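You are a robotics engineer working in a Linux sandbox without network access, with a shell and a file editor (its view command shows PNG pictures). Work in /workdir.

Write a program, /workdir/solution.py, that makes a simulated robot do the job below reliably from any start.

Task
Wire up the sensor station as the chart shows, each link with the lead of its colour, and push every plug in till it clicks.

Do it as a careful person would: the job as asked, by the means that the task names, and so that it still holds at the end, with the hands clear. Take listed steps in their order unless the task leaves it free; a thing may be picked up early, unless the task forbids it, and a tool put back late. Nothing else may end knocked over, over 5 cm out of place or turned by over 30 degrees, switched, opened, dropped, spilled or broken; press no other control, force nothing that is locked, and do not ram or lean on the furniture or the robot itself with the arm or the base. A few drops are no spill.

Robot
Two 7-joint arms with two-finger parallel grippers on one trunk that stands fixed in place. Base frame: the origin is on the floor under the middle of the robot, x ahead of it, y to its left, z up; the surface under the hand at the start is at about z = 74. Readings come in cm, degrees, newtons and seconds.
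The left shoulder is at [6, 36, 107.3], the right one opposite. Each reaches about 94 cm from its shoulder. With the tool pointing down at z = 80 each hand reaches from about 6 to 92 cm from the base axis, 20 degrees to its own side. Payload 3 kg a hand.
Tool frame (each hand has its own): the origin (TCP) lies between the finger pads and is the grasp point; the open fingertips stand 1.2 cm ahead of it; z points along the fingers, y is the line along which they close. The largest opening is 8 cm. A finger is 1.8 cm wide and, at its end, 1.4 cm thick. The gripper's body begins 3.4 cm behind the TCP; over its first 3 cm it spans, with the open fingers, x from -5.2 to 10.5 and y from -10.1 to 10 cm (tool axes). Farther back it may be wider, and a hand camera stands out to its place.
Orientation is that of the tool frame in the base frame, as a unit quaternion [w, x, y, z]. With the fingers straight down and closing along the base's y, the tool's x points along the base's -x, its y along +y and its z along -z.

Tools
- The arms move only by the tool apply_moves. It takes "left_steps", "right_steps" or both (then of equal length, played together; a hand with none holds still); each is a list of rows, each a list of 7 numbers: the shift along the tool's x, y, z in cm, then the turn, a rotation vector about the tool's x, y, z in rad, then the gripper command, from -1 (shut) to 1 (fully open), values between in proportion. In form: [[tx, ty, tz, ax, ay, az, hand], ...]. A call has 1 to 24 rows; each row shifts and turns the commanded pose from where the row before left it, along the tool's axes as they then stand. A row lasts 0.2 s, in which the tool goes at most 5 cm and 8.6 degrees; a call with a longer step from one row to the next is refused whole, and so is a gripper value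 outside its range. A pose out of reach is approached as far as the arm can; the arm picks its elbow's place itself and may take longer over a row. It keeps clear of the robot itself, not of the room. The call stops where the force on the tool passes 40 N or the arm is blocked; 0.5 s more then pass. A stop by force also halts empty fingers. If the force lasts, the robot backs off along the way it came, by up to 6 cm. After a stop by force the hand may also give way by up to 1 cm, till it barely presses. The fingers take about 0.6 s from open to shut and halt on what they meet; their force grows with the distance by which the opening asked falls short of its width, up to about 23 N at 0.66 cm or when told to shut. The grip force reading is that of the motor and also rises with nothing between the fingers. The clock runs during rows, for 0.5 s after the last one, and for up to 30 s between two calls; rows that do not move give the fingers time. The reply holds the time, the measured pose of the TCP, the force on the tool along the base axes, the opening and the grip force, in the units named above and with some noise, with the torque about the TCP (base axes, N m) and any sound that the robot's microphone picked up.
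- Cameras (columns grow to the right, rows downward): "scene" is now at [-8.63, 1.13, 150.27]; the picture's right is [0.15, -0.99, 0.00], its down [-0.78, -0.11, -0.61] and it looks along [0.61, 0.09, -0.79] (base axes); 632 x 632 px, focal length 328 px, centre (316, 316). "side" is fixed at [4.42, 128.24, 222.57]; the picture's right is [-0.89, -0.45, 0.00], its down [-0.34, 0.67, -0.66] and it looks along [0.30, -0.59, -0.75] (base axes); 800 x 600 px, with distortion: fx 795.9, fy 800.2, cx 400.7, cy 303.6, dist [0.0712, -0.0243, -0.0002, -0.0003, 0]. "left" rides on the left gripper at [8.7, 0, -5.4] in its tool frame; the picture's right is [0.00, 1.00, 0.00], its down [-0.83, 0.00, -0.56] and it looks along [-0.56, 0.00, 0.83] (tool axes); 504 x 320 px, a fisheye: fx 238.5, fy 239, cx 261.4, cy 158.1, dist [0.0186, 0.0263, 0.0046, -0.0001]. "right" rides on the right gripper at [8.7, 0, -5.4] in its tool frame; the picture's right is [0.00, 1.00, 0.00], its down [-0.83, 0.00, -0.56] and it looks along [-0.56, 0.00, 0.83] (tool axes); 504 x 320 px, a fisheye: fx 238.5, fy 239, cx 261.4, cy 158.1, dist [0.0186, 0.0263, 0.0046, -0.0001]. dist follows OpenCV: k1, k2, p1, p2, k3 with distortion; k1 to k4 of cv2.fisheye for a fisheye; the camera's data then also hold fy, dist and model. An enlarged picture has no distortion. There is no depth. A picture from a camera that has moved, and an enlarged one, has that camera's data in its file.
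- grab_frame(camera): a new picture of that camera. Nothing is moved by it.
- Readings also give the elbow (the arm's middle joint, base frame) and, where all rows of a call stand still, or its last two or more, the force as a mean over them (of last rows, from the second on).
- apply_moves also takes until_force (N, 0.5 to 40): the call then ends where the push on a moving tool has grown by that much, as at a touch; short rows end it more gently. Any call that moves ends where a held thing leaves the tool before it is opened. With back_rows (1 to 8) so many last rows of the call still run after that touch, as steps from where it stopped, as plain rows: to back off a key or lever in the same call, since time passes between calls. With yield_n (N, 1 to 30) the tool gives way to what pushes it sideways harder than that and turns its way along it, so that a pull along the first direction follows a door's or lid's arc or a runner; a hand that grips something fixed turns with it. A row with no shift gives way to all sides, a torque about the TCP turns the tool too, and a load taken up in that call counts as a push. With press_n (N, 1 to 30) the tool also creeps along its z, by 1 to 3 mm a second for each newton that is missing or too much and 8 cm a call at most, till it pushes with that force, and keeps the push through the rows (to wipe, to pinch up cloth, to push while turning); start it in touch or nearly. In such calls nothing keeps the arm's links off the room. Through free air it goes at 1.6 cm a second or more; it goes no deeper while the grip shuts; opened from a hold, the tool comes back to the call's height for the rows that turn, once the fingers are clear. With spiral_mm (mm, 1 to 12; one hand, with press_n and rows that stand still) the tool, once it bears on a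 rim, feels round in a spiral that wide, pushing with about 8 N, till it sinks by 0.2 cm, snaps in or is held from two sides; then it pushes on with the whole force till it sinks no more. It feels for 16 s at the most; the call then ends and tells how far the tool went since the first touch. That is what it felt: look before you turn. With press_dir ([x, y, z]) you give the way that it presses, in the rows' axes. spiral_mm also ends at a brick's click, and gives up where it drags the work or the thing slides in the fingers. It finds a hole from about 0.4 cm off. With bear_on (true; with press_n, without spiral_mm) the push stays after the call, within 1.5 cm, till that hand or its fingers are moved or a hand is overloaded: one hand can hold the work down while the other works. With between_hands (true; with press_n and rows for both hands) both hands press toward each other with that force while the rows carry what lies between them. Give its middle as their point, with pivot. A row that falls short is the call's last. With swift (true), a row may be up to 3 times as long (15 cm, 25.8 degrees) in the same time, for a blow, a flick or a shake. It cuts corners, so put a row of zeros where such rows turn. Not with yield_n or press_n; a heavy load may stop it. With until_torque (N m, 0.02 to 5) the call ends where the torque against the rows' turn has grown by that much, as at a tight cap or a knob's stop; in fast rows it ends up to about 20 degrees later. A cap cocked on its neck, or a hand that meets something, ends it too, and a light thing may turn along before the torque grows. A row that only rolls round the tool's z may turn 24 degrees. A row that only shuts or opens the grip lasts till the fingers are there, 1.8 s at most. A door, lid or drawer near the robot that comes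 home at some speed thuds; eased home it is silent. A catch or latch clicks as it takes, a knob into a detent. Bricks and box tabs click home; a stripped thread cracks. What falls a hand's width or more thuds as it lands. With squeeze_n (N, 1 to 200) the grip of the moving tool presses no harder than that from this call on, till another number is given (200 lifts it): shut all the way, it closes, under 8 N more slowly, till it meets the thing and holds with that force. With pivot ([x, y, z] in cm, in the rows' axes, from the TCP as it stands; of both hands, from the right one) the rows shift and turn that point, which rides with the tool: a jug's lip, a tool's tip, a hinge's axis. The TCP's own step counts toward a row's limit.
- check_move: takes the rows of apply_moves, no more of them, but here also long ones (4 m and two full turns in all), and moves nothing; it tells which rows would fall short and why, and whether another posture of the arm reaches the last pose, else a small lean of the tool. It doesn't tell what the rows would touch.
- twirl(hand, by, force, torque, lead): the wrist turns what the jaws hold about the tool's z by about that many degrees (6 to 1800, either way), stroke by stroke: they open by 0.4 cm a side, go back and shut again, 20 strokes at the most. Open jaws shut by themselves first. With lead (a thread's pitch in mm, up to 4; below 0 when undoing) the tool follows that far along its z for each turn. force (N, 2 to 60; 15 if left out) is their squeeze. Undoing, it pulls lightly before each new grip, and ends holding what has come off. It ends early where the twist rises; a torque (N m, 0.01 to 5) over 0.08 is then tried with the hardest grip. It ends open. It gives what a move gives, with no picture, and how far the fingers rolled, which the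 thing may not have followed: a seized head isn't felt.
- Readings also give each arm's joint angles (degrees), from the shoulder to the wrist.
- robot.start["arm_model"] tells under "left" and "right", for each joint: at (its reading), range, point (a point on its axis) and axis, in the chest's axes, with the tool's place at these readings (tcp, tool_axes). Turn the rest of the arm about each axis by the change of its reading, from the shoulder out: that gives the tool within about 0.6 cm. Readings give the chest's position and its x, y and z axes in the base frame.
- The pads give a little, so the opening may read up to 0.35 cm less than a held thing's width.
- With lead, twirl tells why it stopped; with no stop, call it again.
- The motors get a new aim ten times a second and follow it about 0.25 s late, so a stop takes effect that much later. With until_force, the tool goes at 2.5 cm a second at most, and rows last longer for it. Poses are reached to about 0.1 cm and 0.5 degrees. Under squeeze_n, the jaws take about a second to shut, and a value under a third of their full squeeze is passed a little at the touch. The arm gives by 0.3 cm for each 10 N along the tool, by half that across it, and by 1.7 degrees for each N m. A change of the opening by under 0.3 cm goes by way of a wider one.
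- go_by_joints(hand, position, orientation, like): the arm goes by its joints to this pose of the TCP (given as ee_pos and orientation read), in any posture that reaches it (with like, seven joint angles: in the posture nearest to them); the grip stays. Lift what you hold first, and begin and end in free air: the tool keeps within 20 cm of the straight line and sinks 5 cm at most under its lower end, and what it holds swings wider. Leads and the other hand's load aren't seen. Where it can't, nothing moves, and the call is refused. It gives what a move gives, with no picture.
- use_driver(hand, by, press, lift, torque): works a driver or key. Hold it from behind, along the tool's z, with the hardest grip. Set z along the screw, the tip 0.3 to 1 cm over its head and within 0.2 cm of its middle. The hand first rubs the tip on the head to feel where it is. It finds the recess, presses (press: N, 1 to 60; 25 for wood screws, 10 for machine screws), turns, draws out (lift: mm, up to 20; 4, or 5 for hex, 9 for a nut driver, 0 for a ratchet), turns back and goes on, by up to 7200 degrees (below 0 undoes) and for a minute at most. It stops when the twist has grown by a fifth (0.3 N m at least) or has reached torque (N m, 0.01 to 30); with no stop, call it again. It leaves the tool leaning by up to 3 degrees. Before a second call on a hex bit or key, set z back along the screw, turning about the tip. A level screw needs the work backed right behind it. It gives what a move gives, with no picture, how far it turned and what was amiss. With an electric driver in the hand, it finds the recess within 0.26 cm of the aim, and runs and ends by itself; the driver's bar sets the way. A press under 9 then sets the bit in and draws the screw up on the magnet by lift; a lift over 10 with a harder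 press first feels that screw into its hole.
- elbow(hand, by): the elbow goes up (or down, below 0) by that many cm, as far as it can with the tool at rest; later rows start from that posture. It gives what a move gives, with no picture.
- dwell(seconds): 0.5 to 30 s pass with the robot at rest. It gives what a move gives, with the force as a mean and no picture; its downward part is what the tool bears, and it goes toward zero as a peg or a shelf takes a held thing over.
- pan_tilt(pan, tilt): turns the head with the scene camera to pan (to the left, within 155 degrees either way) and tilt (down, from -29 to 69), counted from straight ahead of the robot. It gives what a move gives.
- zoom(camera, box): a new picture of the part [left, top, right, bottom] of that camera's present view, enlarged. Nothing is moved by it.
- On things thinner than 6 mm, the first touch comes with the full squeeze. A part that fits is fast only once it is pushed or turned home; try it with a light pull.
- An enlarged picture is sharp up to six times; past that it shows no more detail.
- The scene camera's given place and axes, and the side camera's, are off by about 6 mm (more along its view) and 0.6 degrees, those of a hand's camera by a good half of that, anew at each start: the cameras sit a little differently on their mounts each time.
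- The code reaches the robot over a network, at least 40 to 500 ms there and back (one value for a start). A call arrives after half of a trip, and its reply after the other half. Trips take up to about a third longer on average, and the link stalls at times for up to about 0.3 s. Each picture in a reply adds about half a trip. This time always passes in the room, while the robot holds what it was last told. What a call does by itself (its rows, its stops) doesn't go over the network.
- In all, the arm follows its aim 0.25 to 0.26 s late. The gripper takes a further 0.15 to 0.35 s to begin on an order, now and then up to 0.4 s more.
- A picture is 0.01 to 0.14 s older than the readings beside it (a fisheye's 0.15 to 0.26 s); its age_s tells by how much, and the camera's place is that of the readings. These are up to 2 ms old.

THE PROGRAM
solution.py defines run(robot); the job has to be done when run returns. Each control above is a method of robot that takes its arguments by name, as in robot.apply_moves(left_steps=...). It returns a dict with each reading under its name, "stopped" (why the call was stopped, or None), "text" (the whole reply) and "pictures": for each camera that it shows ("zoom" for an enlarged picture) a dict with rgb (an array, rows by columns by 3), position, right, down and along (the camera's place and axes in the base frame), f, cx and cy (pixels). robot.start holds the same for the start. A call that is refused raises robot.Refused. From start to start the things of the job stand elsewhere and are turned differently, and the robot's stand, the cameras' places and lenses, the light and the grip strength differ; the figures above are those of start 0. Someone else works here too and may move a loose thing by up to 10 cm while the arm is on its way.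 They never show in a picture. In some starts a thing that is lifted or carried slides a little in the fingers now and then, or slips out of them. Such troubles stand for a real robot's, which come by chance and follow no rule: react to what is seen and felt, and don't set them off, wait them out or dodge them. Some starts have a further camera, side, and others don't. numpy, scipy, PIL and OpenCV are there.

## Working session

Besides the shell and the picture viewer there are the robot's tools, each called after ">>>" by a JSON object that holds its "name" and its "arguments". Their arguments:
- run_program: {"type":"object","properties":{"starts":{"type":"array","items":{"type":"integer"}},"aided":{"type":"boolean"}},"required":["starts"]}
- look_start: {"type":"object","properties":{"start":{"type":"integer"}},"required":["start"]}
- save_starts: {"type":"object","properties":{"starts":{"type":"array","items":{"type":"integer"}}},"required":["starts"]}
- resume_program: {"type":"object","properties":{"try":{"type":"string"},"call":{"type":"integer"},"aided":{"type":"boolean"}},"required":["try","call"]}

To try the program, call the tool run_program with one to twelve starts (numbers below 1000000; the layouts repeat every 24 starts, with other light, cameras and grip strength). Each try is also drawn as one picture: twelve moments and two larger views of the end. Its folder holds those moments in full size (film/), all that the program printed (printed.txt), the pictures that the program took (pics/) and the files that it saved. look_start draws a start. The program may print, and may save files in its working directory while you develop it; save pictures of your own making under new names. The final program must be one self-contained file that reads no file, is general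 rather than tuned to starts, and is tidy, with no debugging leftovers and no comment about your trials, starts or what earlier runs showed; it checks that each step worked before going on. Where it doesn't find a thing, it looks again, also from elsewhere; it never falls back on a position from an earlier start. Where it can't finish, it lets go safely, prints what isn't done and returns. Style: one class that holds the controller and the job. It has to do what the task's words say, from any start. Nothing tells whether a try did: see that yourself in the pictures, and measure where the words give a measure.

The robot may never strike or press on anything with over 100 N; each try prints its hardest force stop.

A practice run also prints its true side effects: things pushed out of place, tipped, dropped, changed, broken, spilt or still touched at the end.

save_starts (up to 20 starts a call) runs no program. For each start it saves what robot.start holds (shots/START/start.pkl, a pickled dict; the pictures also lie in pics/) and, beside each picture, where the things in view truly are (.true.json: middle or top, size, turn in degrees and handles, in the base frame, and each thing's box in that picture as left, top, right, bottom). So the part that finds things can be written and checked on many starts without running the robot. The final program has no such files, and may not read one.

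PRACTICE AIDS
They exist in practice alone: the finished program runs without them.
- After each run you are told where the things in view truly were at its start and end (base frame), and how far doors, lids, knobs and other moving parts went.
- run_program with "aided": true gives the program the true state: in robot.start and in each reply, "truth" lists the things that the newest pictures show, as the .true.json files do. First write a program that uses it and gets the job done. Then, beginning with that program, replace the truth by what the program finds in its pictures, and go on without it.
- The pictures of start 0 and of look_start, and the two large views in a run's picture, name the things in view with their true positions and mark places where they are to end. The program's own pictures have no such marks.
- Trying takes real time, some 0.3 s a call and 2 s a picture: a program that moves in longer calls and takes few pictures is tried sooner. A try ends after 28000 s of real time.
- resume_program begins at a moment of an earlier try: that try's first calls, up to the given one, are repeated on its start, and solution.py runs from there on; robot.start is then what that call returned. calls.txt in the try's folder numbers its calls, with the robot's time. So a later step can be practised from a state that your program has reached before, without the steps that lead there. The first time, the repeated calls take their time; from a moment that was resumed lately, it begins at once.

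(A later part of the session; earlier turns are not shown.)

View /workdir/tmp/m2.png

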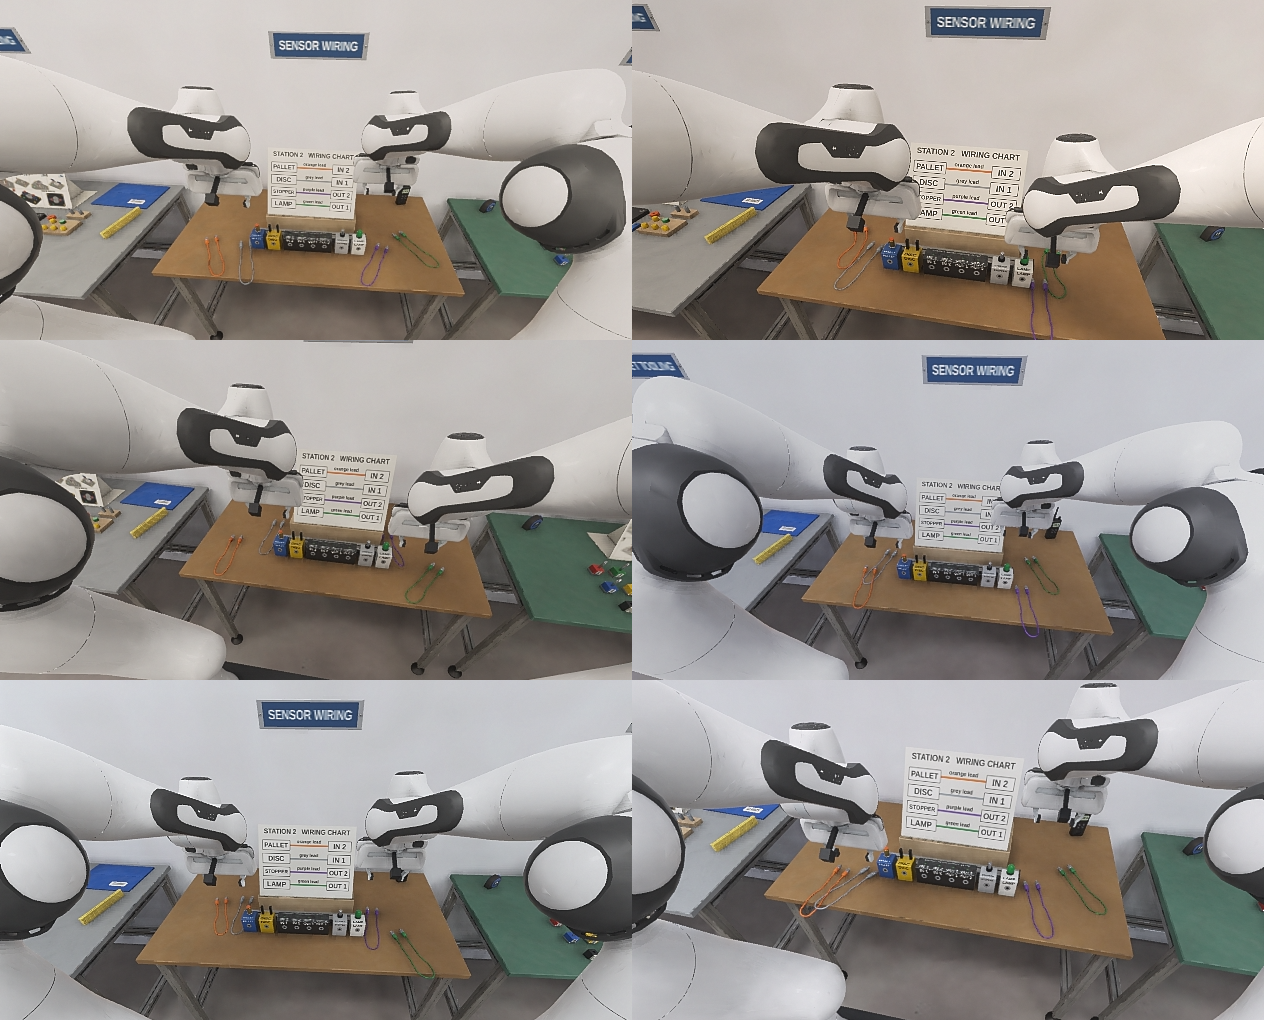

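View /workdir/tmp/m3.png

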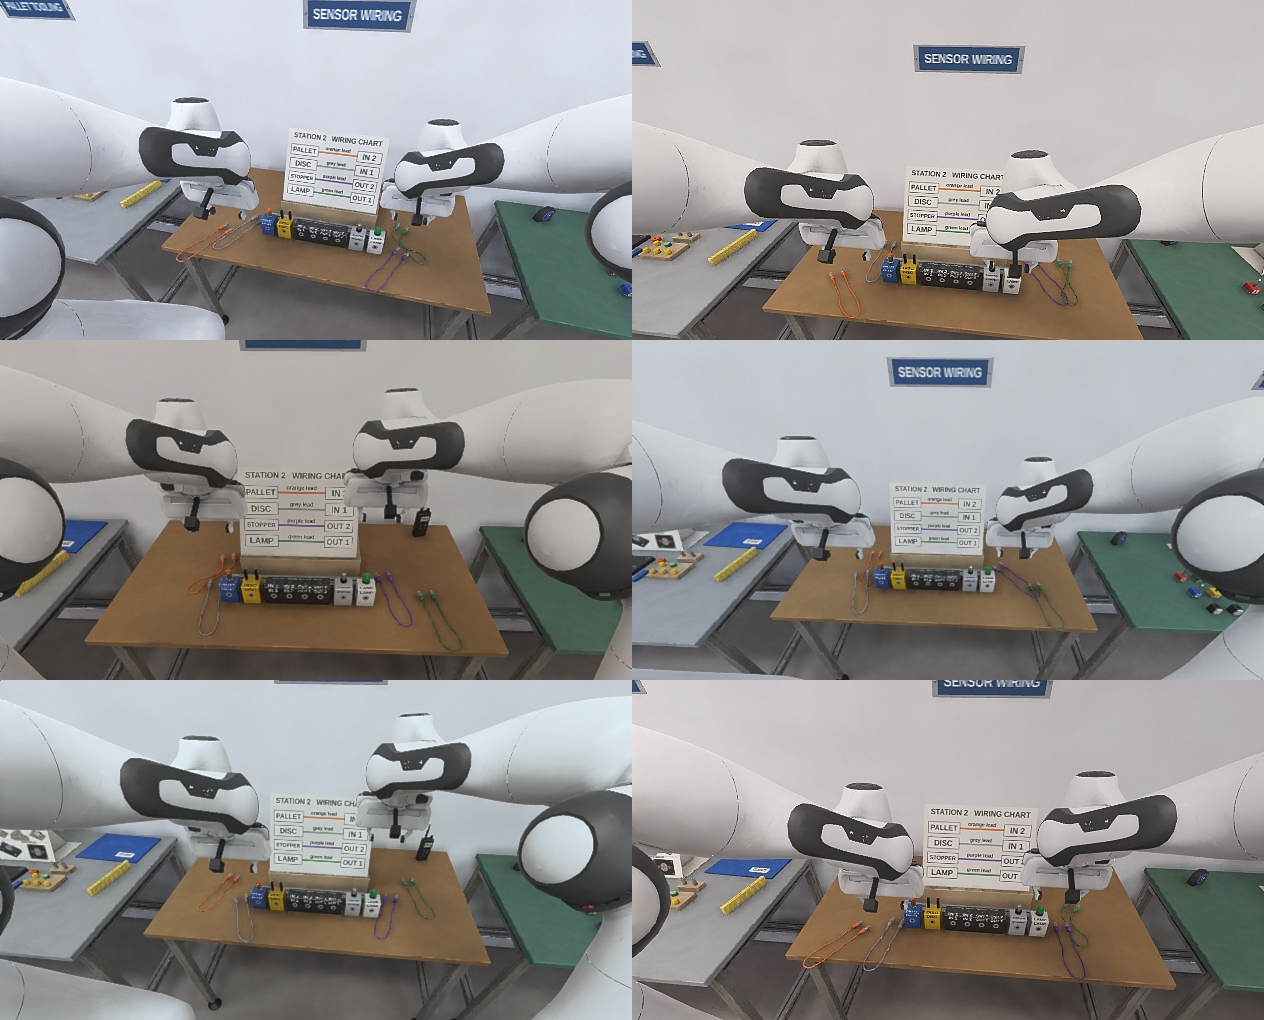

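```bash
cd /workdir; cat > solution.py <<'E'
import numpy as np, pickle
from scipy.spatial.transform import Rotation as Rot
def q2R(q): return Rot.from_quat([q[1],q[2],q[3],q[0]]).as_matrix()
def down(yaw=0,pitch=0):
    R0=np.diag([-1.,1,-1])
    return Rot.from_euler('z',yaw,degrees=True).as_matrix()@Rot.from_euler('y',-pitch,degrees=True).as_matrix()@R0
class C:
    def __init__(s,robot):
        s.r=robot; s.st=robot.start; s.g={'left':1,'right':1}
    def pose(s,h): return np.array(s.st[h+'_ee_pos']),q2R(s.st[h+'_orientation'])
    def go(s,h,p,R,**kw):
        p0,R0=s.pose(h); p=np.array(p,float)
        rv=Rot.from_matrix(R0.T@R).as_rotvec()
        n=int(max(1,np.ceil(np.linalg.norm(p-p0)/4),np.ceil(np.linalg.norm(rv)/0.13)))
        rows=[]
        for i in range(n):
            Ri=R0@Rot.from_rotvec(rv*i/n).as_matrix()
            rows.append(list(Ri.T@(p-p0)/n)+list(rv/n)+[s.g[h]])
        for i in range(0,n,24):
            s.st=s.r.apply_moves(**{h+'_steps':[[float(x) for x in r] for r in rows[i:i+24]]},**kw)
        print(s.st['text'],list(s.st.keys()),list(s.st['pictures']))
def run(robot):
    c=C(robot)
    print(robot.start.get('truth'))
    c.go('right',[55,-40,105],down())
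    for box in ([230,165+60,330,265+60-0],[320,225,420,325],[260,110,410,260]):
        r=robot.zoom(camera='scene',box=box)
    print(r['text'],r.keys(),{k:v for k,v in r['pictures']['zoom'].items() if k!='rgb'},r['pictures']['zoom']['rgb'].shape)
    c.go('right',[62,0,90],down())
    r=robot.grab_frame(camera='right')
    c.go('right',[66,5,82],down())
    r=robot.grab_frame(camera='right')
    r=robot.zoom(camera='right',box=[180,120,340,280])
    print(r['text'],r.keys(),{k:v for k,v in r['pictures']['zoom'].items() if k!='rgb'},r['pictures']['zoom']['rgb'].shape)
    c.go('right',[62,-10,92],down())
    c.go('right',[80,-24,88],down())
    r=robot.grab_frame(camera='right')
    c.go('right',[82,-23,80],down())
    r=robot.grab_frame(camera='right')
    r=robot.zoom(camera='right',box=[180,80,340,240])
    print(r.get('truth'))
    r=robot.zoom(camera='side',box=[280,180,460,370])
    print(robot.check_move(right_steps=[[-20,0,0,0,0,0,1]])['text'])
E
```

```text
(no output)
```

>>> {"name": "run_program", "arguments": {"starts": [0], "aided": true}}

```text
start 0: the program ran to its end; ended at 16 s after 17 calls; force stops 0; side effects: none; picture: runs/003_start0/film.png
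truly, at the start (base frame, cm): orange lead middle [53.9, 57.6, 74.2]; orange plug middle [67.6, 58.3, 74.7], turned 84.0 degrees; orange plug middle [67.1, 54.0, 74.7], turned 84.0 degrees; grey lead middle [69.8, 42.9, 74.3]; grey plug middle [81.8, 49.5, 74.7], turned 110.0 degrees; grey plug middle [83.3, 45.4, 74.7], turned 109.0 degrees; purple lead middle [70.2, -26.0, 74.3]; purple plug middle [82.1, -19.1, 74.7], turned 113.0 degrees; purple plug middle [83.7, -23.1, 74.7], turned 110.0 degrees; green lead middle [61.5, -34.7, 74.3]; green plug middle [74.8, -32.6, 74.7], turned 94.0 degrees; green plug middle [75.0, -34.1, 74.7], turned 97.0 degrees; wiring chart middle [94.4, 10.0, 95.3], turned -90.0 degrees
truly, at the end (base frame, cm): orange lead middle [53.9, 57.6, 74.2]; orange plug middle [67.6, 58.3, 74.7], turned 84.0 degrees; orange plug middle [67.1, 54.0, 74.7], turned 84.0 degrees; grey lead middle [69.8, 42.9, 74.3]; grey plug middle [81.8, 49.5, 74.7], turned 110.0 degrees; grey plug middle [83.3, 45.4, 74.7], turned 109.0 degrees; purple lead middle [70.2, -26.0, 74.3]; purple plug middle [82.1, -19.1, 74.7], turned 113.0 degrees; purple plug middle [83.7, -23.1, 74.7], turned 110.0 degrees; green lead middle [61.5, -34.7, 74.3]; green plug middle [74.8, -32.6, 74.7], turned 94.0 degrees; green plug middle [75.0, -34.1, 74.7], turned 97.0 degrees; two-way radio middle [114.0, -40.0, 83.2], turned -75.0 degrees; wiring chart middle [94.4, 10.0, 95.3], turned -90.0 degrees
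eft_gripper_width', 'left_grasp_force', 'left_joint angles', 'left_elbow', 'right_ee_pos', 'right_orientation', 'right_force', 'right_moment', 'right_gripper_width', 'right_grasp_force', 'right_joint angles', 'right_elbow', "right joints allow a turn about the tool's z of", 'chest position', 'chest axes', 'head pan, tilt', 'truth', 'pictures'] []
[{'name': 'orange lead', 'centre': [53.9, 57.6, 74.2], 'corners': [[44.2, 57.1, 73.6], [64.5, 54.3, 74.7], [64.9, 58.5, 74.7], [44.7, 60.2, 73.7]], 'top_z': 74.7}, {'name': 'orange plug', 'centre': [67.6, 58.3, 74.7], 'size': [1.5, 1.5, 5.5], 'yaw': 84.0, 'tilt': 90, 'foot_top_z': [73.9, 75.6]}, {'name': 'orange plug', 'centre': [67.1, 54.0, 74.7], 'size': [1.5, 1.5, 5.5], 'yaw': 84.0, 'tilt': 90, 'foot_top_z': [74.0, 75.5]}, {'name': 'grey lead', 'centre': [69.8, 42.9, 74.3], 'corners': [[60.1, 40.7, 74.2], [61.3, 38.2, 74.2], [80.8, 44.5, 74.7], [79.3, 48.6, 74.7]], 'top_z': 74.7}, {'name': 'grey plug', 'centre': [81.8, 49.5, 74.7], 'size': [1.5, 1.5, 5.5], 'yaw': 110.0, 'tilt': 90, 'foot_top_z': [74.0, 75.5]}, {'name': 'grey plug', 'centre': [83.3, 45.4, 74.7], 'size': [1.5, 1.5, 5.5], 'yaw': 109.0, 'tilt': 90, 'foot_top_z': [74.0, 75.5]}, {'name': 'purple lead', 'centre': [70.2, -26.0, 74.3], 'corners': [[60.9, -27.9, 74.2], [61.9, -30.9, 74.2], [81.2, -24.0, 74.7], [79.7, -20.1, 74.7]], 'top_z': 74.7}, {'name': 'purple plug', 'centre': [82.1, -19.1, 74.7], 'size': [1.5, 1.5, 5.5], 'yaw': 113.0, 'tilt': 90, 'foot_top_z': [74.0, 75.5]}, {'name': 'purple plug', 'centre': [83.7, -23.1, 74.7], 'size': [1.5, 1.5, 5.5], 'yaw': 110.0, 'tilt': 90, 'foot_top_z': [74.0, 75.5]}, {'name': 'green lead', 'centre': [61.5, -34.7, 74.3], 'corners': [[52.6, -33.9, 74.2], [52.7, -37.4, 74.2], [72.4, -34.4, 74.7], [72.2, -32.8, 74.7]], 'top_z':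 74.7}, {'name': 'green plug', 'centre': [74.8, -32.6, 74.7], 'size': [1.5, 1.5, 5.5], 'yaw': 94.0, 'tilt': 90, 'foot_top_z': [74.0, 75.5]}, {'name': 'green plug', 'centre': [75.0, -34.1, 74.7], 'size': [1.5, 1.5, 5.5], 'yaw': 97.0, 'tilt': 90, 'foot_top_z': [74.0, 75.5]}, {'name': 'two-way radio', 'centre': [114.0, -40.0, 83.2], 'size': [5.8, 3.4, 18.5], 'yaw': -75.0, 'tilt': 0, 'foot_top_z': [74.0, 92.5]}, {'name': 'wiring chart', 'centre': [94.4, 10.0, 95.3], 'size': [42.0, 19.3, 26.5], 'yaw': -90.0, 'tilt': 0, 'foot_top_z': [82.0, 108.5]}]
right hand would fall short: row 1 (row 1: the arm is stretched; short by 16.8 cm and 0.0 degrees; no clear posture reaches the last pose from here)
```

```bash
cd /workdir; ls runs/003_start0 runs/003_start0/*/; cat runs/003_start0/calls.txt; grep -v "^\[{" runs/003_start0/printed.txt | cut -c1-600 | head -80
```

```text
runs/003_start0:
calls.txt
film
film.png
pics
printed.txt
solution.py

runs/003_start0/film/:
00_0s.png
01_0s.png
02_7s.png
03_7s.png
04_7s.png
05_7s.png
06_13s.png
07_13s.png
08_13s.png
09_13s.png
10_16s.png
11_16s.png

runs/003_start0/pics/:
000_left.json
000_left.png
000_right.json
000_right.png
000_scene.json
000_scene.png
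000_side.json
000_side.png
002_zoom.json
002_zoom.png
003_zoom.json
003_zoom.png
004_zoom.json
004_zoom.png
007_right.json
007_right.png
009_right.json
009_right.png
010_zoom.json
010_zoom.png
014_right.json
014_right.png
016_right.json
016_right.png
017_zoom.json
017_zoom.png
018_zoom.json
018_zoom.png
1 2.3 s apply_moves
2 2.6 s zoom
3 3.0 s zoom
4 3.4 s zoom
5 6.5 s apply_moves
6 6.7 s grab_frame
7 8.2 s apply_moves
8 8.5 s grab_frame
9 8.9 s zoom
10 10.9 s apply_moves
11 12.9 s apply_moves
12 13.2 s grab_frame
13 14.8 s apply_moves
14 15.1 s grab_frame
15 15.5 s zoom
16 15.9 s zoom
17 16.3 s check_move
time: 2.3
left_ee_pos: [32.24, 68.79, 104.85]
left_orientation: [0.0, 0.0, 1.0, 0.0]
left_force: [0.7, 0.1, 0.1]
left_moment: [-0.07, 0.01, 0.02]
left_gripper_width: 8.0
left_grasp_force: 0.0
left_joint angles: [-51.4, -20.7, 0.0, 144.0, 0.0, 56.7, -51.3]
left_elbow: [4.14, 33.11, 139.59]
right_ee_pos: [55.04, -40.24, 104.79]
right_orientation: [0.0, -0.001, 1.0, 0.001]
right_force: [0.5, 0.1, 0.9]
right_moment: [-0.03, 0.02, -0.02]
right_gripper_width: 8.0
right_grasp_force: 0.1
right_joint angles: [4.6, -8.1, -9.4, 131.3, -1.4, 56.6, -4.0]
right_elbow: [9.62, -37.19, 139.49]
right joints allow a turn about the tool's z of: [120.0, -210.0]
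chest position: [0.02, 0.02, 107.29]
chest axes: [[1.0, -0.0001, -0.0001], [0.0001, 1.0, -0.0001], [0.0001, 0.0001, 1.0]]
head pan, tilt: [8.3, 52.1] ['stopped', 'text', 'time', 'left_ee_pos', 'left_orientation', 'left_force', 'left_moment', 'left_gripper_width', 'left_grasp_force', 'left_joint angles', 'left_elbow', 'right_ee_pos', 'right_orientation', 'right_force', 'right_moment', 'right_gripper_width', 'right_grasp_force', 'right_joint angles', 'right_elbow', "right joints allow a turn about the tool's z of", 'chest position', 'chest axes', 'head pan, tilt', 'truth', 'pictures'] []
4.21 times; it has an f, cx and cy of its own dict_keys(['stopped', 'text', '4.21 times; it has an f, cx and cy of its own', 'truth', 'pictures']) {'position': array([ -8.63,   1.14, 150.27]), 'right': array([ 0.1447, -0.9895,  0.    ]), 'down': array([-0.7812, -0.1143, -0.6137]), 'along': array([ 0.6073,  0.0888, -0.7895]), 'f': 1382.5, 'cx': 235.9, 'cy': 867.9, 'age_s': 0.048} (632, 632, 3)
time: 6.5
left_ee_pos: [32.22, 68.79, 104.87]
left_orientation: [0.0, 0.0, 1.0, 0.0]
left_force: [0.7, 0.0, 0.2]
left_moment: [0.03, -0.03, -0.01]
left_gripper_width: 8.0
left_grasp_force: 0.0
left_joint angles: [-51.4, -20.7, 0.0, 144.0, 0.0, 56.6, -51.3]
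left_elbow: [4.14, 33.11, 139.59]
right_ee_pos: [62.11, 0.34, 89.96]
right_orientation: [-0.001, 0.0, 1.0, -0.002]
right_force: [0.0, -0.2, -0.2]
right_moment: [-0.02, -0.04, 0.01]
right_gripper_width: 8.0
right_grasp_force: 0.1
right_joint angles: [27.2, 32.2, 6.5, 99.0, -4.7, 49.2, 35.8]
right_elbow: [26.58, -23.94, 129.69]
right joints allow a turn about the tool's z of: [110.0, -270.0]
chest position: [0.0, -0.0, 107.29]
chest axes: [[1.0, 0.0001, 0.0001], [-0.0001, 1.0, 0.0001], [-0.0001, -0.0001, 1.0]]
head pan, tilt: [8.3, 52.1] ['stopped', 'text', 'time', 'left_ee_pos', 'left_orientation', 'left_force', 'left_moment', 'left_gripper_width', 'left_grasp_force', 'left_joint angles', 'left_elbow', 'right_ee_pos', 'right_orientation', 'right_force', 'right_moment', 'right_gripper_width', 'right_grasp_force', 'right_joint angles', 'right_elbow', "right joints allow a turn about the tool's z of", 'chest position', 'chest axes', 'head pan, tilt', 'truth', 'pictures'] []
time: 8.2
left_ee_pos: [32.21, 68.8, 104.86]
left_orientation: [0.0, 0.0, 1.0, 0.0]
left_force: [-0.1, -0.1, 0.1]
left_moment: [0.0, 0.0, 0.02]
left_gripper_width: 8.0
left_grasp_force: 0.0
left_joint angles: [-51.4, -20.7, 0.0, 144.0, 0.0, 56.6, -51.3]
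left_elbow: [4.14, 33.11, 139.59]
right_ee_pos: [66.33, 5.11, 82.01]
right_orientation: [-0.001, 0.0, 1.0, -0.001]
right_force: [-0.7, 0.3, 0.4]
right_moment: [0.0, 0.03, -0.02]
right_gripper_width: 8.0
right_grasp_force: 0.0
right_joint angles: [29.9, 50.4, 5.7, 79.8, -5.7, 50.2, 37.2]
right_elbow: [31.44, -20.25, 121.02]
right joints allow a turn about the tool's z of: [100.0, -270.0]
chest position: [0.0, 0.01, 107.29]
chest axes: [[1.0, 0.0, 0.0001], [0.0, 1.0, 0.0], [-0.0001, 0.0, 1.0]]
head pan, tilt: [8.3, 52.1] ['stopped', 'text', 'time', 'left_ee_pos', 'left_orientation', 'left_force', 'left_moment', 'left_gripper_width', 'left_grasp_force', 'left_joint angles', 'left_elbow', 'right_ee_pos', 'right_orientation', 'right_force', 'right_moment', 'right_gripper_width', 'right_grasp_force', 'right_joint angles', 'right_elbow', "right joints allow a turn about the tool's z of", 'chest position', 'chest axes', 'head pan, tilt', 'truth', 'pictures'] []
2.79 times; it has an f, cx and cy of its own dict_keys(['stopped', 'text', '2.79 times; it has an f, cx and cy of its own', 'truth', 'pictures']) {'position': array([57.66,  5.06, 87.33]), 'right': array([-2.7e-03,  1.0e+00,  3.0e-04]), 'down': array([0.826 , 0.0021, 0.5635]), 'along': array([ 0.5635,  0.0017, -0.8261]), 'f': 664.6, 'cx': 256.5, 'cy': 115.3, 'age_s': 0.17} (504, 504, 3)
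time: 10.9
left_ee_pos: [32.24, 68.77, 104.85]
left_orientation: [0.0, 0.0, 1.0, 0.0]
left_force: [-0.2, 0.3, -0.2]
left_moment: [0.02, 0.0, 0.0]
left_gripper_width: 8.0
left_grasp_force: 0.1
left_joint angles: [-51.4, -20.7, 0.0, 144.0, 0.0, 56.7, -51.3]
left_elbow: [4.14, 33.11, 139.59]
right_ee_pos: [61.45, -10.23, 92.04]
right_orientation: [0.002, -0.001, 1.0, 0.003]
right_force: [0.3, 0.3, 0.4]
right_moment: [-0.02, -0.01, 0.0]
right_gripper_width: 8.0
right_grasp_force: 0.0
```

```bash
cd /workdir; cat > tmp/tile.py <<'E'
import sys,cv2,numpy as np
out=sys.argv[1]; cols=int(sys.argv[2]); sc=float(sys.argv[3]); fs=sys.argv[4:]
ims=[cv2.resize(cv2.imread(f),None,fx=sc,fy=sc,interpolation=cv2.INTER_AREA if sc<1 else cv2.INTER_CUBIC) for f in fs]
H=max(i.shape[0] for i in ims);W=max(i.shape[1] for i in ims)
rows=(len(ims)+cols-1)//cols
m=np.zeros((rows*H,cols*W,3),np.uint8)
for k,(i,f) in enumerate(zip(ims,fs)):
    r,c=divmod(k,cols); m[r*H:r*H+i.shape[0],c*W:c*W+i.shape[1]]=i
    cv2.putText(m,f.split('/')[-1][:-4],(c*W+3,r*H+14),0,0.45,(0,255,255),1)
cv2.imwrite(out,m)
E
P=runs/003_start0/pics; python3 tmp/tile.py tmp/a.png 2 1 $P/002_zoom.png $P/003_zoom.png $P/004_zoom.png $P/018_zoom.png;  python3 tmp/tile.py tmp/b.png 3 1 $P/007_right.png $P/009_right.png $P/010_zoom.png $P/014_right.png $P/016_right.png $P/017_zoom.png
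```

```text
(no output)
```

View /workdir/tmp/a.png

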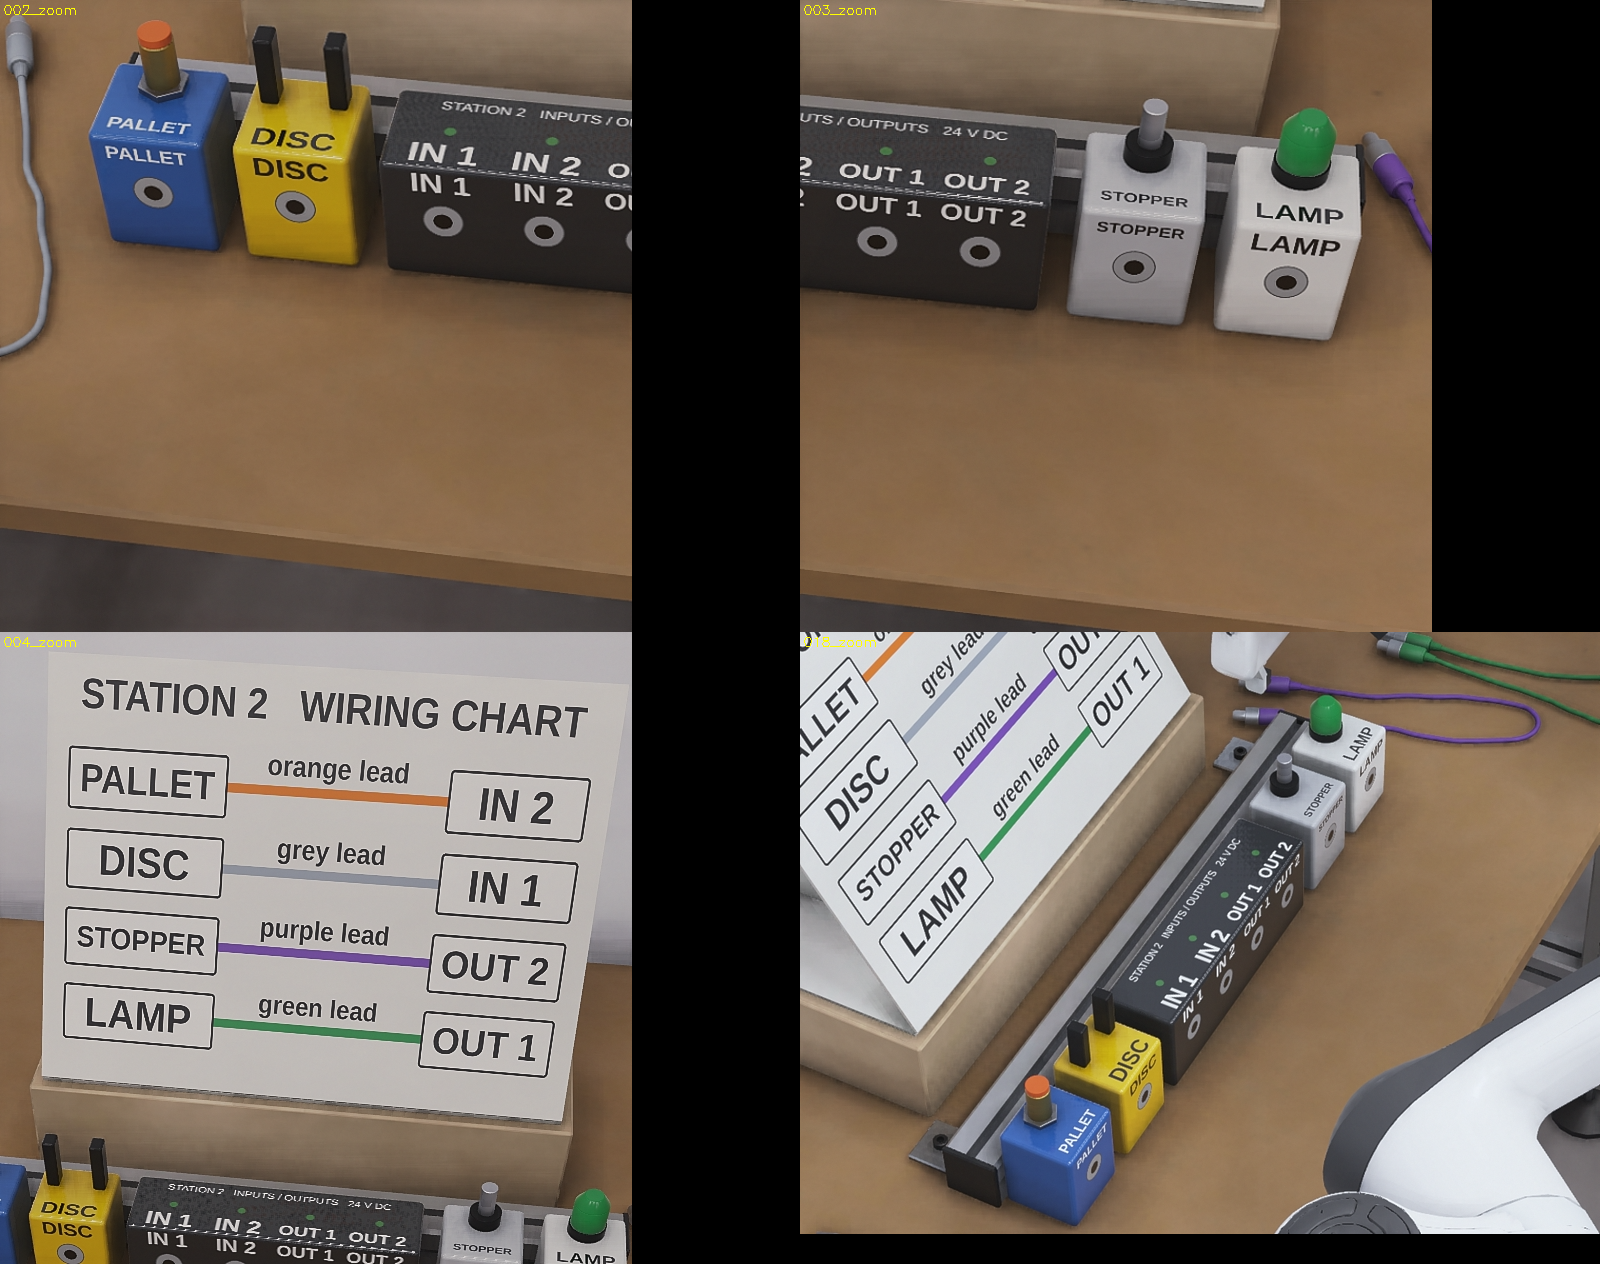

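View /workdir/tmp/b.png

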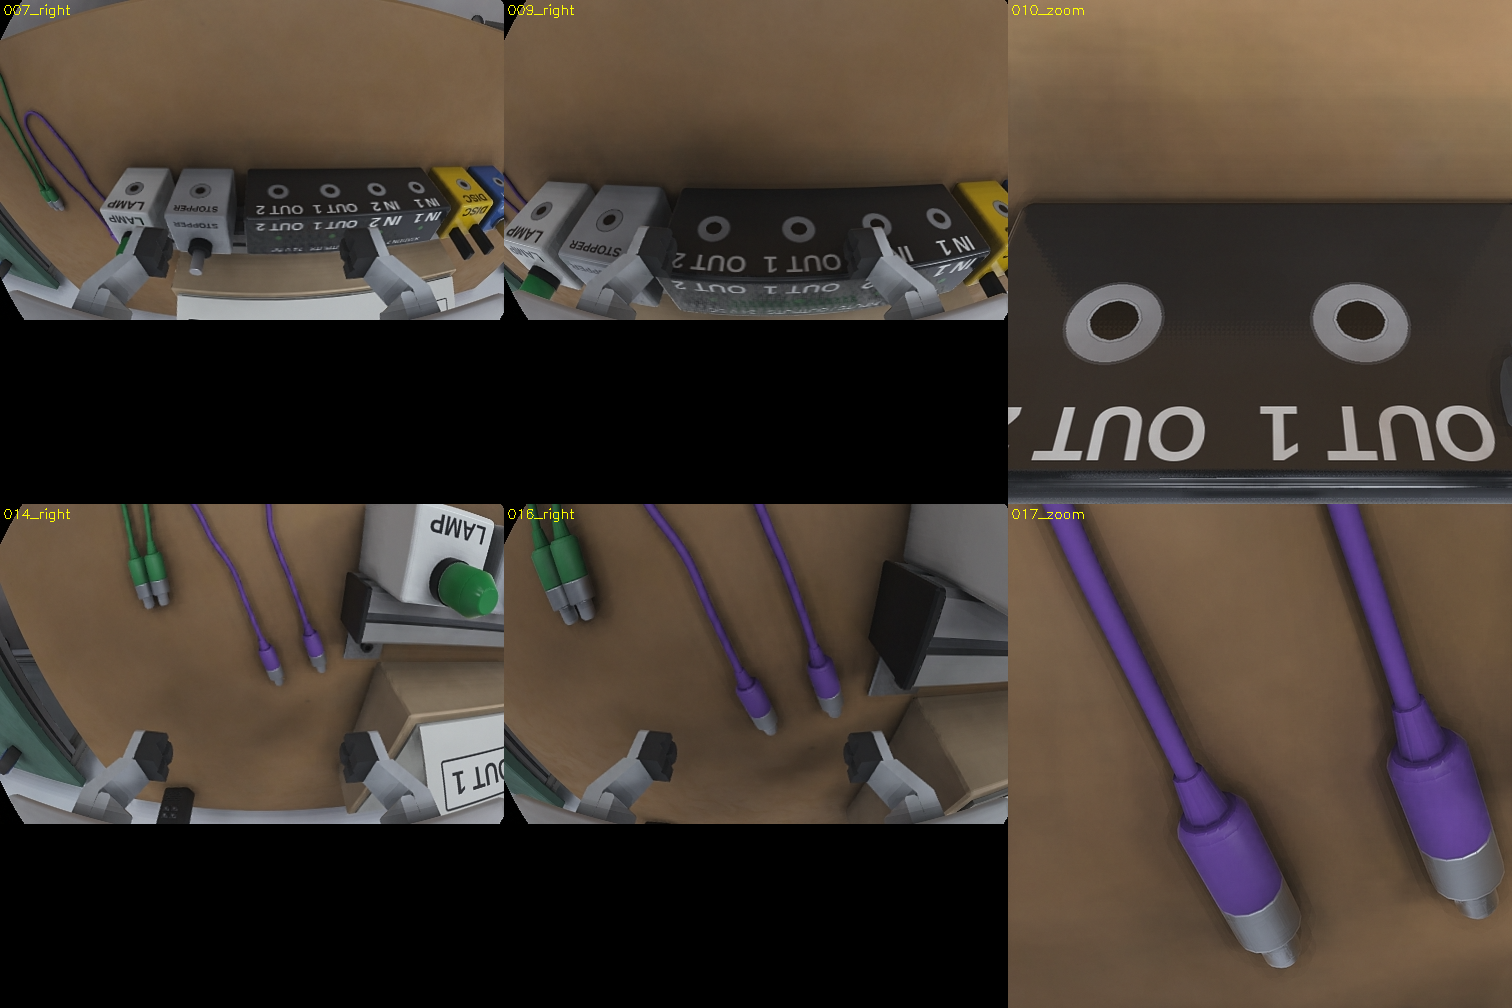

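```bash
cd /workdir; cat > tmp/base.py <<'E'
import numpy as np, pickle
from scipy.spatial.transform import Rotation as Rot
np.set_printoptions(precision=2,suppress=True,linewidth=160)
def q2R(q): return Rot.from_quat([q[1],q[2],q[3],q[0]]).as_matrix()
def down(yaw=0,pitch=0):
    R0=np.diag([-1.,1,-1])
    return Rot.from_euler('z',yaw,degrees=True).as_matrix()@Rot.from_euler('y',-pitch,degrees=True).as_matrix()@R0
def proj(pic,P):
    import cv2
    d=np.atleast_2d(P)-pic['position']; x,y,z=d@pic['right'],d@pic['down'],d@pic['along']
    if pic.get('model')=='fisheye':
        r=np.hypot(x,y); t=np.arctan2(r,z); k=pic['dist']; td=t*(1+k[0]*t**2+k[1]*t**4+k[2]*t**6+k[3]*t**8)
        return np.c_[pic['cx']+pic['f']*td*x/r,pic['cy']+pic['fy']*td*y/r]
    return np.c_[pic['cx']+pic['f']*x/z,pic['cy']+pic['f']*y/z]
class C:
    def __init__(s,robot):
        s.r=robot; s.st=robot.start; s.g={'left':1,'right':1}; s.n=0
    def pose(s,h): return np.array(s.st[h+'_ee_pos']),q2R(s.st[h+'_orientation'])
    def show(s,h,tag=''):
        p,R=s.pose(h); st=s.st
        print(tag,h,'t',st['time'],p,'z',R[:,2].round(3),'F',st[h+'_force'],'w',st[h+'_gripper_width'],st[h+'_grasp_force'],'stop',st['stopped'],[l for l in st['text'].split('\n') if not l.startswith(('left','right','chest','head','time'))])
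    def go(s,h,p,R,step=4,hold=0,**kw):
        p0,R0=s.pose(h); p=np.array(p,float)
        rv=Rot.from_matrix(R0.T@R).as_rotvec()
        n=int(max(1,np.ceil(np.linalg.norm(p-p0)/step),np.ceil(np.linalg.norm(rv)/0.13)))
        rows=[]
        for i in range(n):
            Ri=R0@Rot.from_rotvec(rv*i/n).as_matrix()
            rows.append(list(Ri.T@(p-p0)/n)+list(rv/n)+[s.g[h]])
        rows+=[[0]*6+[s.g[h]]]*hold
        for i in range(0,len(rows),24):
            s.st=s.r.apply_moves(**{h+'_steps':[[float(x) for x in r] for r in rows[i:i+24]]},**kw)
        s.show(h,f'go{p}')
    def still(s,h,n=3,**kw):
        s.st=s.r.apply_moves(**{h+'_steps':[[0]*6+[s.g[h]]]*n},**kw); s.show(h,'still')
    def zoom(s,cam,P,half,name=None):
        if cam=='scene': pic=s.r.start['pictures']['scene']
        else:
            p,R=s.pose(cam)
            pic=dict(position=p+R@[8.7,0,-5.4],right=R[:,1],down=R@[-.826,0,-.5635],along=R@[-.5635,0,.826],f=238.5,fy=239,cx=261.4,cy=158.1,dist=[0.0186,0.0263,0.0046,-0.0001],model='fisheye')
        u,v=proj(pic,P)[0]
        W,H=(632,632) if cam=='scene' else (504,320)
        u=np.clip(u,half,W-half);v=np.clip(v,half,H-half)
        r=s.r.zoom(camera=cam,box=[int(u-half),int(v-half),int(u+half),int(v+half)])
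        return s.keep(r['pictures']['zoom'],cam,name,r)
    def grab(s,cam,name=None):
        r=s.r.grab_frame(camera=cam); return s.keep(r['pictures'][cam],cam,name,r)
    def keep(s,pic,cam,name,r):
        s.truth=r.get('truth')
        pic=dict(pic); pic['st']={k:v for k,v in s.st.items() if k not in('pictures',)}; pic['cam']=cam; pic['truth']=s.truth
        if name: pickle.dump(pic,open(name+'.pkl','wb'))
        return pic
E
cat tmp/base.py > solution.py; cat >> solution.py <<'E'
def run(robot):
    c=C(robot)
    c.go('right',[55,-20,100],down()); c.still('right'); c.still('right')
    c.go('right',[55,-20,100],down()); c.go('right',[55,-20,100],down())
    c.go('right',[56,-20,100],down()); c.go('right',[56,-20.3,100],down()); c.go('right',[56,-20.3,100.2],down())
    # side view of hand
    c.go('right',[45,-5,105],down(-90)@Rot.from_euler('x',-35,degrees=True).as_matrix())
    c.zoom('scene',c.pose('right')[0]+[0,0,5],70,'hand1')
    c.go('right',[45,-5,105],down(0,-35))
    c.zoom('scene',c.pose('right')[0]+[0,0,5],70,'hand2')
    k=0
    for p,yaw,pit in (([62,-8,88],0,15),([62,0,82],0,15),([60,10,90],0,15),([62,20,84],0,15),([60,0,84],25,10),([60,10,84],-25,10)):
        c.go('right',p,down(yaw,pit),hold=2)
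        c.grab('right',f'st{k}'); c.zoom('right',[72.5,p[1]+yaw*0.2,79],100,f'stz{k}'); k+=1
E
```

```text
(no output)
```

>>> {"name": "run_program", "arguments": {"starts": [0]}}

```text
start 0: the program ran to its end; ended at 35 s after 30 calls; force stops 0; side effects: none; picture: runs/004_start0/film.png
truly, at the start (base frame, cm): orange lead middle [53.9, 57.6, 74.2]; orange plug middle [67.6, 58.3, 74.7], turned 84.0 degrees; orange plug middle [67.1, 54.0, 74.7], turned 84.0 degrees; grey lead middle [69.8, 42.9, 74.3]; grey plug middle [81.8, 49.5, 74.7], turned 110.0 degrees; grey plug middle [83.3, 45.4, 74.7], turned 109.0 degrees; purple lead middle [70.2, -26.0, 74.3]; purple plug middle [82.1, -19.1, 74.7], turned 113.0 degrees; purple plug middle [83.7, -23.1, 74.7], turned 110.0 degrees; green lead middle [61.5, -34.7, 74.3]; green plug middle [74.8, -32.6, 74.7], turned 94.0 degrees; green plug middle [75.0, -34.1, 74.7], turned 97.0 degrees; wiring chart middle [94.4, 10.0, 95.3], turned -90.0 degrees
truly, at the end (base frame, cm): orange lead middle [53.9, 57.6, 74.2]; orange plug middle [67.6, 58.3, 74.7], turned 84.0 degrees; orange plug middle [67.1, 54.0, 74.7], turned 84.0 degrees; grey lead middle [69.8, 42.9, 74.3]; grey plug middle [81.8, 49.5, 74.7], turned 110.0 degrees; grey plug middle [83.3, 45.4, 74.7], turned 109.0 degrees; purple lead middle [70.2, -26.0, 74.3]; purple plug middle [82.1, -19.1, 74.7], turned 113.0 degrees; purple plug middle [83.7, -23.1, 74.7], turned 110.0 degrees; green lead middle [61.5, -34.7, 74.3]; green plug middle [74.8, -32.6, 74.7], turned 94.0 degrees; green plug middle [75.0, -34.1, 74.7], turned 97.0 degrees; wiring chart middle [94.4, 10.0, 95.3], turned -90.0 degrees
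go[ 55. -20. 100.] right t 1.5 [ 55.17 -20.19 100.03] z [ 0.  0. -1.] F [0.1, -0.2, 0.9] w 8.0 0.1 stop None []
still right t 2.9 [ 55.16 -20.18  99.99] z [ 0.  0. -1.] F [0.0, 1.3, 0.6] w 8.0 0.1 stop None []
still right t 4.3 [ 55.16 -20.18 100.  ] z [ 0.  0. -1.] F [0.2, 0.5, -0.1] w 8.0 0.0 stop None []
go[ 55. -20. 100.] right t 5.2 [ 54.95 -19.97  99.99] z [ 0.  0. -1.] F [-0.2, 0.7, -0.2] w 8.0 0.0 stop None []
go[ 55. -20. 100.] right t 6.3 [ 54.95 -19.97  99.98] z [ 0.  0. -1.] F [0.3, -0.9, -0.3] w 8.0 0.0 stop None []
go[ 56. -20. 100.] right t 7.2 [ 55.93 -19.84 100.04] z [ 0.  0. -1.] F [0.8, -0.1, 0.5] w 8.0 0.0 stop None []
go[ 56.  -20.3 100. ] right t 8.2 [ 55.97 -20.41 100.03] z [ 0.  0. -1.] F [-0.5, -0.2, 0.3] w 8.0 0.1 stop None []
go[ 56.  -20.3 100.2] right t 9.2 [ 55.97 -20.32 100.23] z [ 0.  0. -1.] F [0.0, 0.6, -0.3] w 8.0 0.0 stop None []
go[ 45.  -5. 105.] right t 12.8 [ 45.19  -4.85 105.  ] z [ 0.57 -0.01 -0.82] F [0.3, 0.2, -0.9] w 8.0 0.0 stop None []
go[ 45.  -5. 105.] right t 17.1 [ 44.98  -5.19 104.98] z [-0.57  0.01 -0.82] F [0.2, 0.6, 0.3] w 8.0 0.0 stop None []
go[62. -8. 88.] right t 20.2 [61.86 -8.   87.89] z [ 0.26 -0.   -0.97] F [-0.4, -0.5, 0.2] w 8.0 0.1 stop None []
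go[62.  0. 82.] right t 22.8 [61.98  0.07 82.2 ] z [ 0.26  0.   -0.97] F [0.3, 0.2, 0.6] w 8.0 0.1 stop None []
go[60. 10. 90.] right t 25.6 [60.13 10.25 89.96] z [ 0.26  0.   -0.97] F [0.4, -0.9, -0.1] w 8.0 0.0 stop None []
go[62. 20. 84.] right t 28.2 [61.98 19.6  83.84] z [ 0.27 -0.   -0.96] F [0.2, 0.3, -0.2] w 8.0 0.0 stop None []
go[60.  0. 84.] right t 31.1 [59.83 -0.03 83.89] z [ 0.16  0.07 -0.98] F [0.3, -0.6, 0.0] w 8.0 0.1 stop None []
go[60. 10. 84.] right t 34.5 [60.02 10.3  84.08] z [ 0.15 -0.07 -0.99] F [0.5, 0.8, 0.0] w 8.0 0.0 stop None []
```

```bash
cd /workdir; ls runs/004_start0 runs/004_start0/pics; P=runs/004_start0/pics; python3 tmp/tile.py tmp/a.png 2 1 $(ls $P/*zoom.png | head -2)
```

```text
runs/004_start0:
calls.txt
film
film.png
hand1.pkl
hand2.pkl
pics
printed.txt
solution.py
st0.pkl
st1.pkl
st2.pkl
st3.pkl
st4.pkl
st5.pkl
stz0.pkl
stz1.pkl
stz2.pkl
stz3.pkl
stz4.pkl
stz5.pkl

runs/004_start0/pics:
000_left.json
000_left.png
000_right.json
000_right.png
000_scene.json
000_scene.png
000_side.json
000_side.png
012_zoom.json
012_zoom.png
014_zoom.json
014_zoom.png
017_right.json
017_right.png
018_zoom.json
018_zoom.png
020_right.json
020_right.png
021_zoom.json
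021_zoom.png
024_right.json
024_right.png
025_zoom.json
025_zoom.png
027_right.json
027_right.png
028_zoom.json
028_zoom.png
031_right.json
031_right.png
032_zoom.json
032_zoom.png
034_right.json
034_right.png
035_zoom.json
035_zoom.png
```

View /workdir/tmp/a.png

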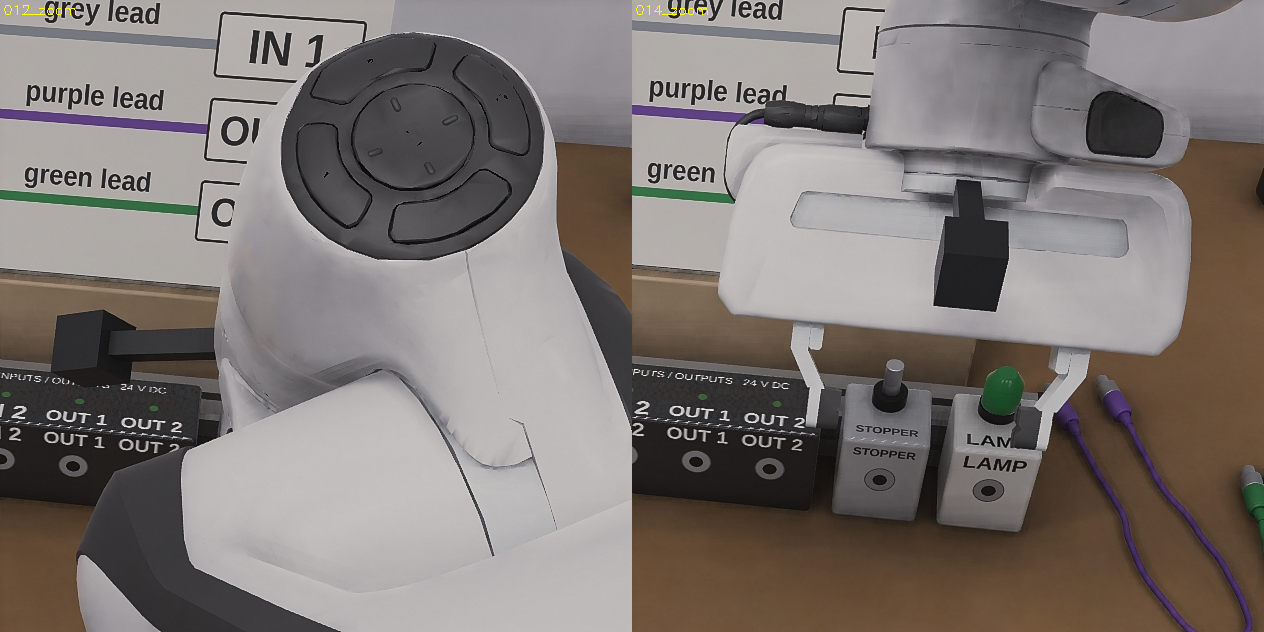

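```bash
cd /workdir; P=runs/004_start0/pics; python3 tmp/tile.py tmp/a.png 3 0.9 $(ls $P/*zoom.png | tail -6); python3 - <<'E'
import pickle,numpy as np,cv2,sys
sys.path.insert(0,'tmp')
from base import *
for k in range(6):
    p=pickle.load(open(f'runs/004_start0/stz{k}.pkl','rb'))
    R=q2R(p['st']['right_orientation']);t=np.array(p['st']['right_ee_pos'])
    print(R.T@(p['position']-t),(R.T@p['along']).round(4).tolist(),p['position'].tolist(),p['st']['right_orientation'],p['f'],p['cx'],p['cy'])
E
```

```text
[ 8.59 -0.1  -5.38] [-0.5624, 0.0015, 0.8268] [52.17, -8.06, 90.87] [0.13, 0.001, 0.992, -0.002] 501.4 250.1 134.2
[ 8.58 -0.1  -5.34] [-0.5637, 0.0012, 0.826] [52.32, -0.06, 85.17] [0.129, -0.001, 0.992, 0.001] 484.6 255.8 89.1
[ 8.59 -0.07 -5.37] [-0.5639, 0.001, 0.8258] [50.45, 10.15, 92.95] [0.129, -0.001, 0.992, 0.001] 508.5 261.3 154.6
[ 8.62 -0.06 -5.31] [-0.5644, 0.0012, 0.8254] [52.26, 19.54, 86.67] [0.134, -0.001, 0.991, -0.002] 484.4 241.6 88.7
[ 8.62 -0.06 -5.37] [-0.5622, 0.0017, 0.8269] [51.28, -4.03, 87.65] [0.087, -0.213, 0.973, 0.019] 483.9 272.8 88.1
[ 8.55 -0.08 -5.34] [-0.5629, 0.0027, 0.8266] [51.54, 14.17, 87.91] [0.082, 0.216, 0.973, -0.018] 484.4 238.8 88.6
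```

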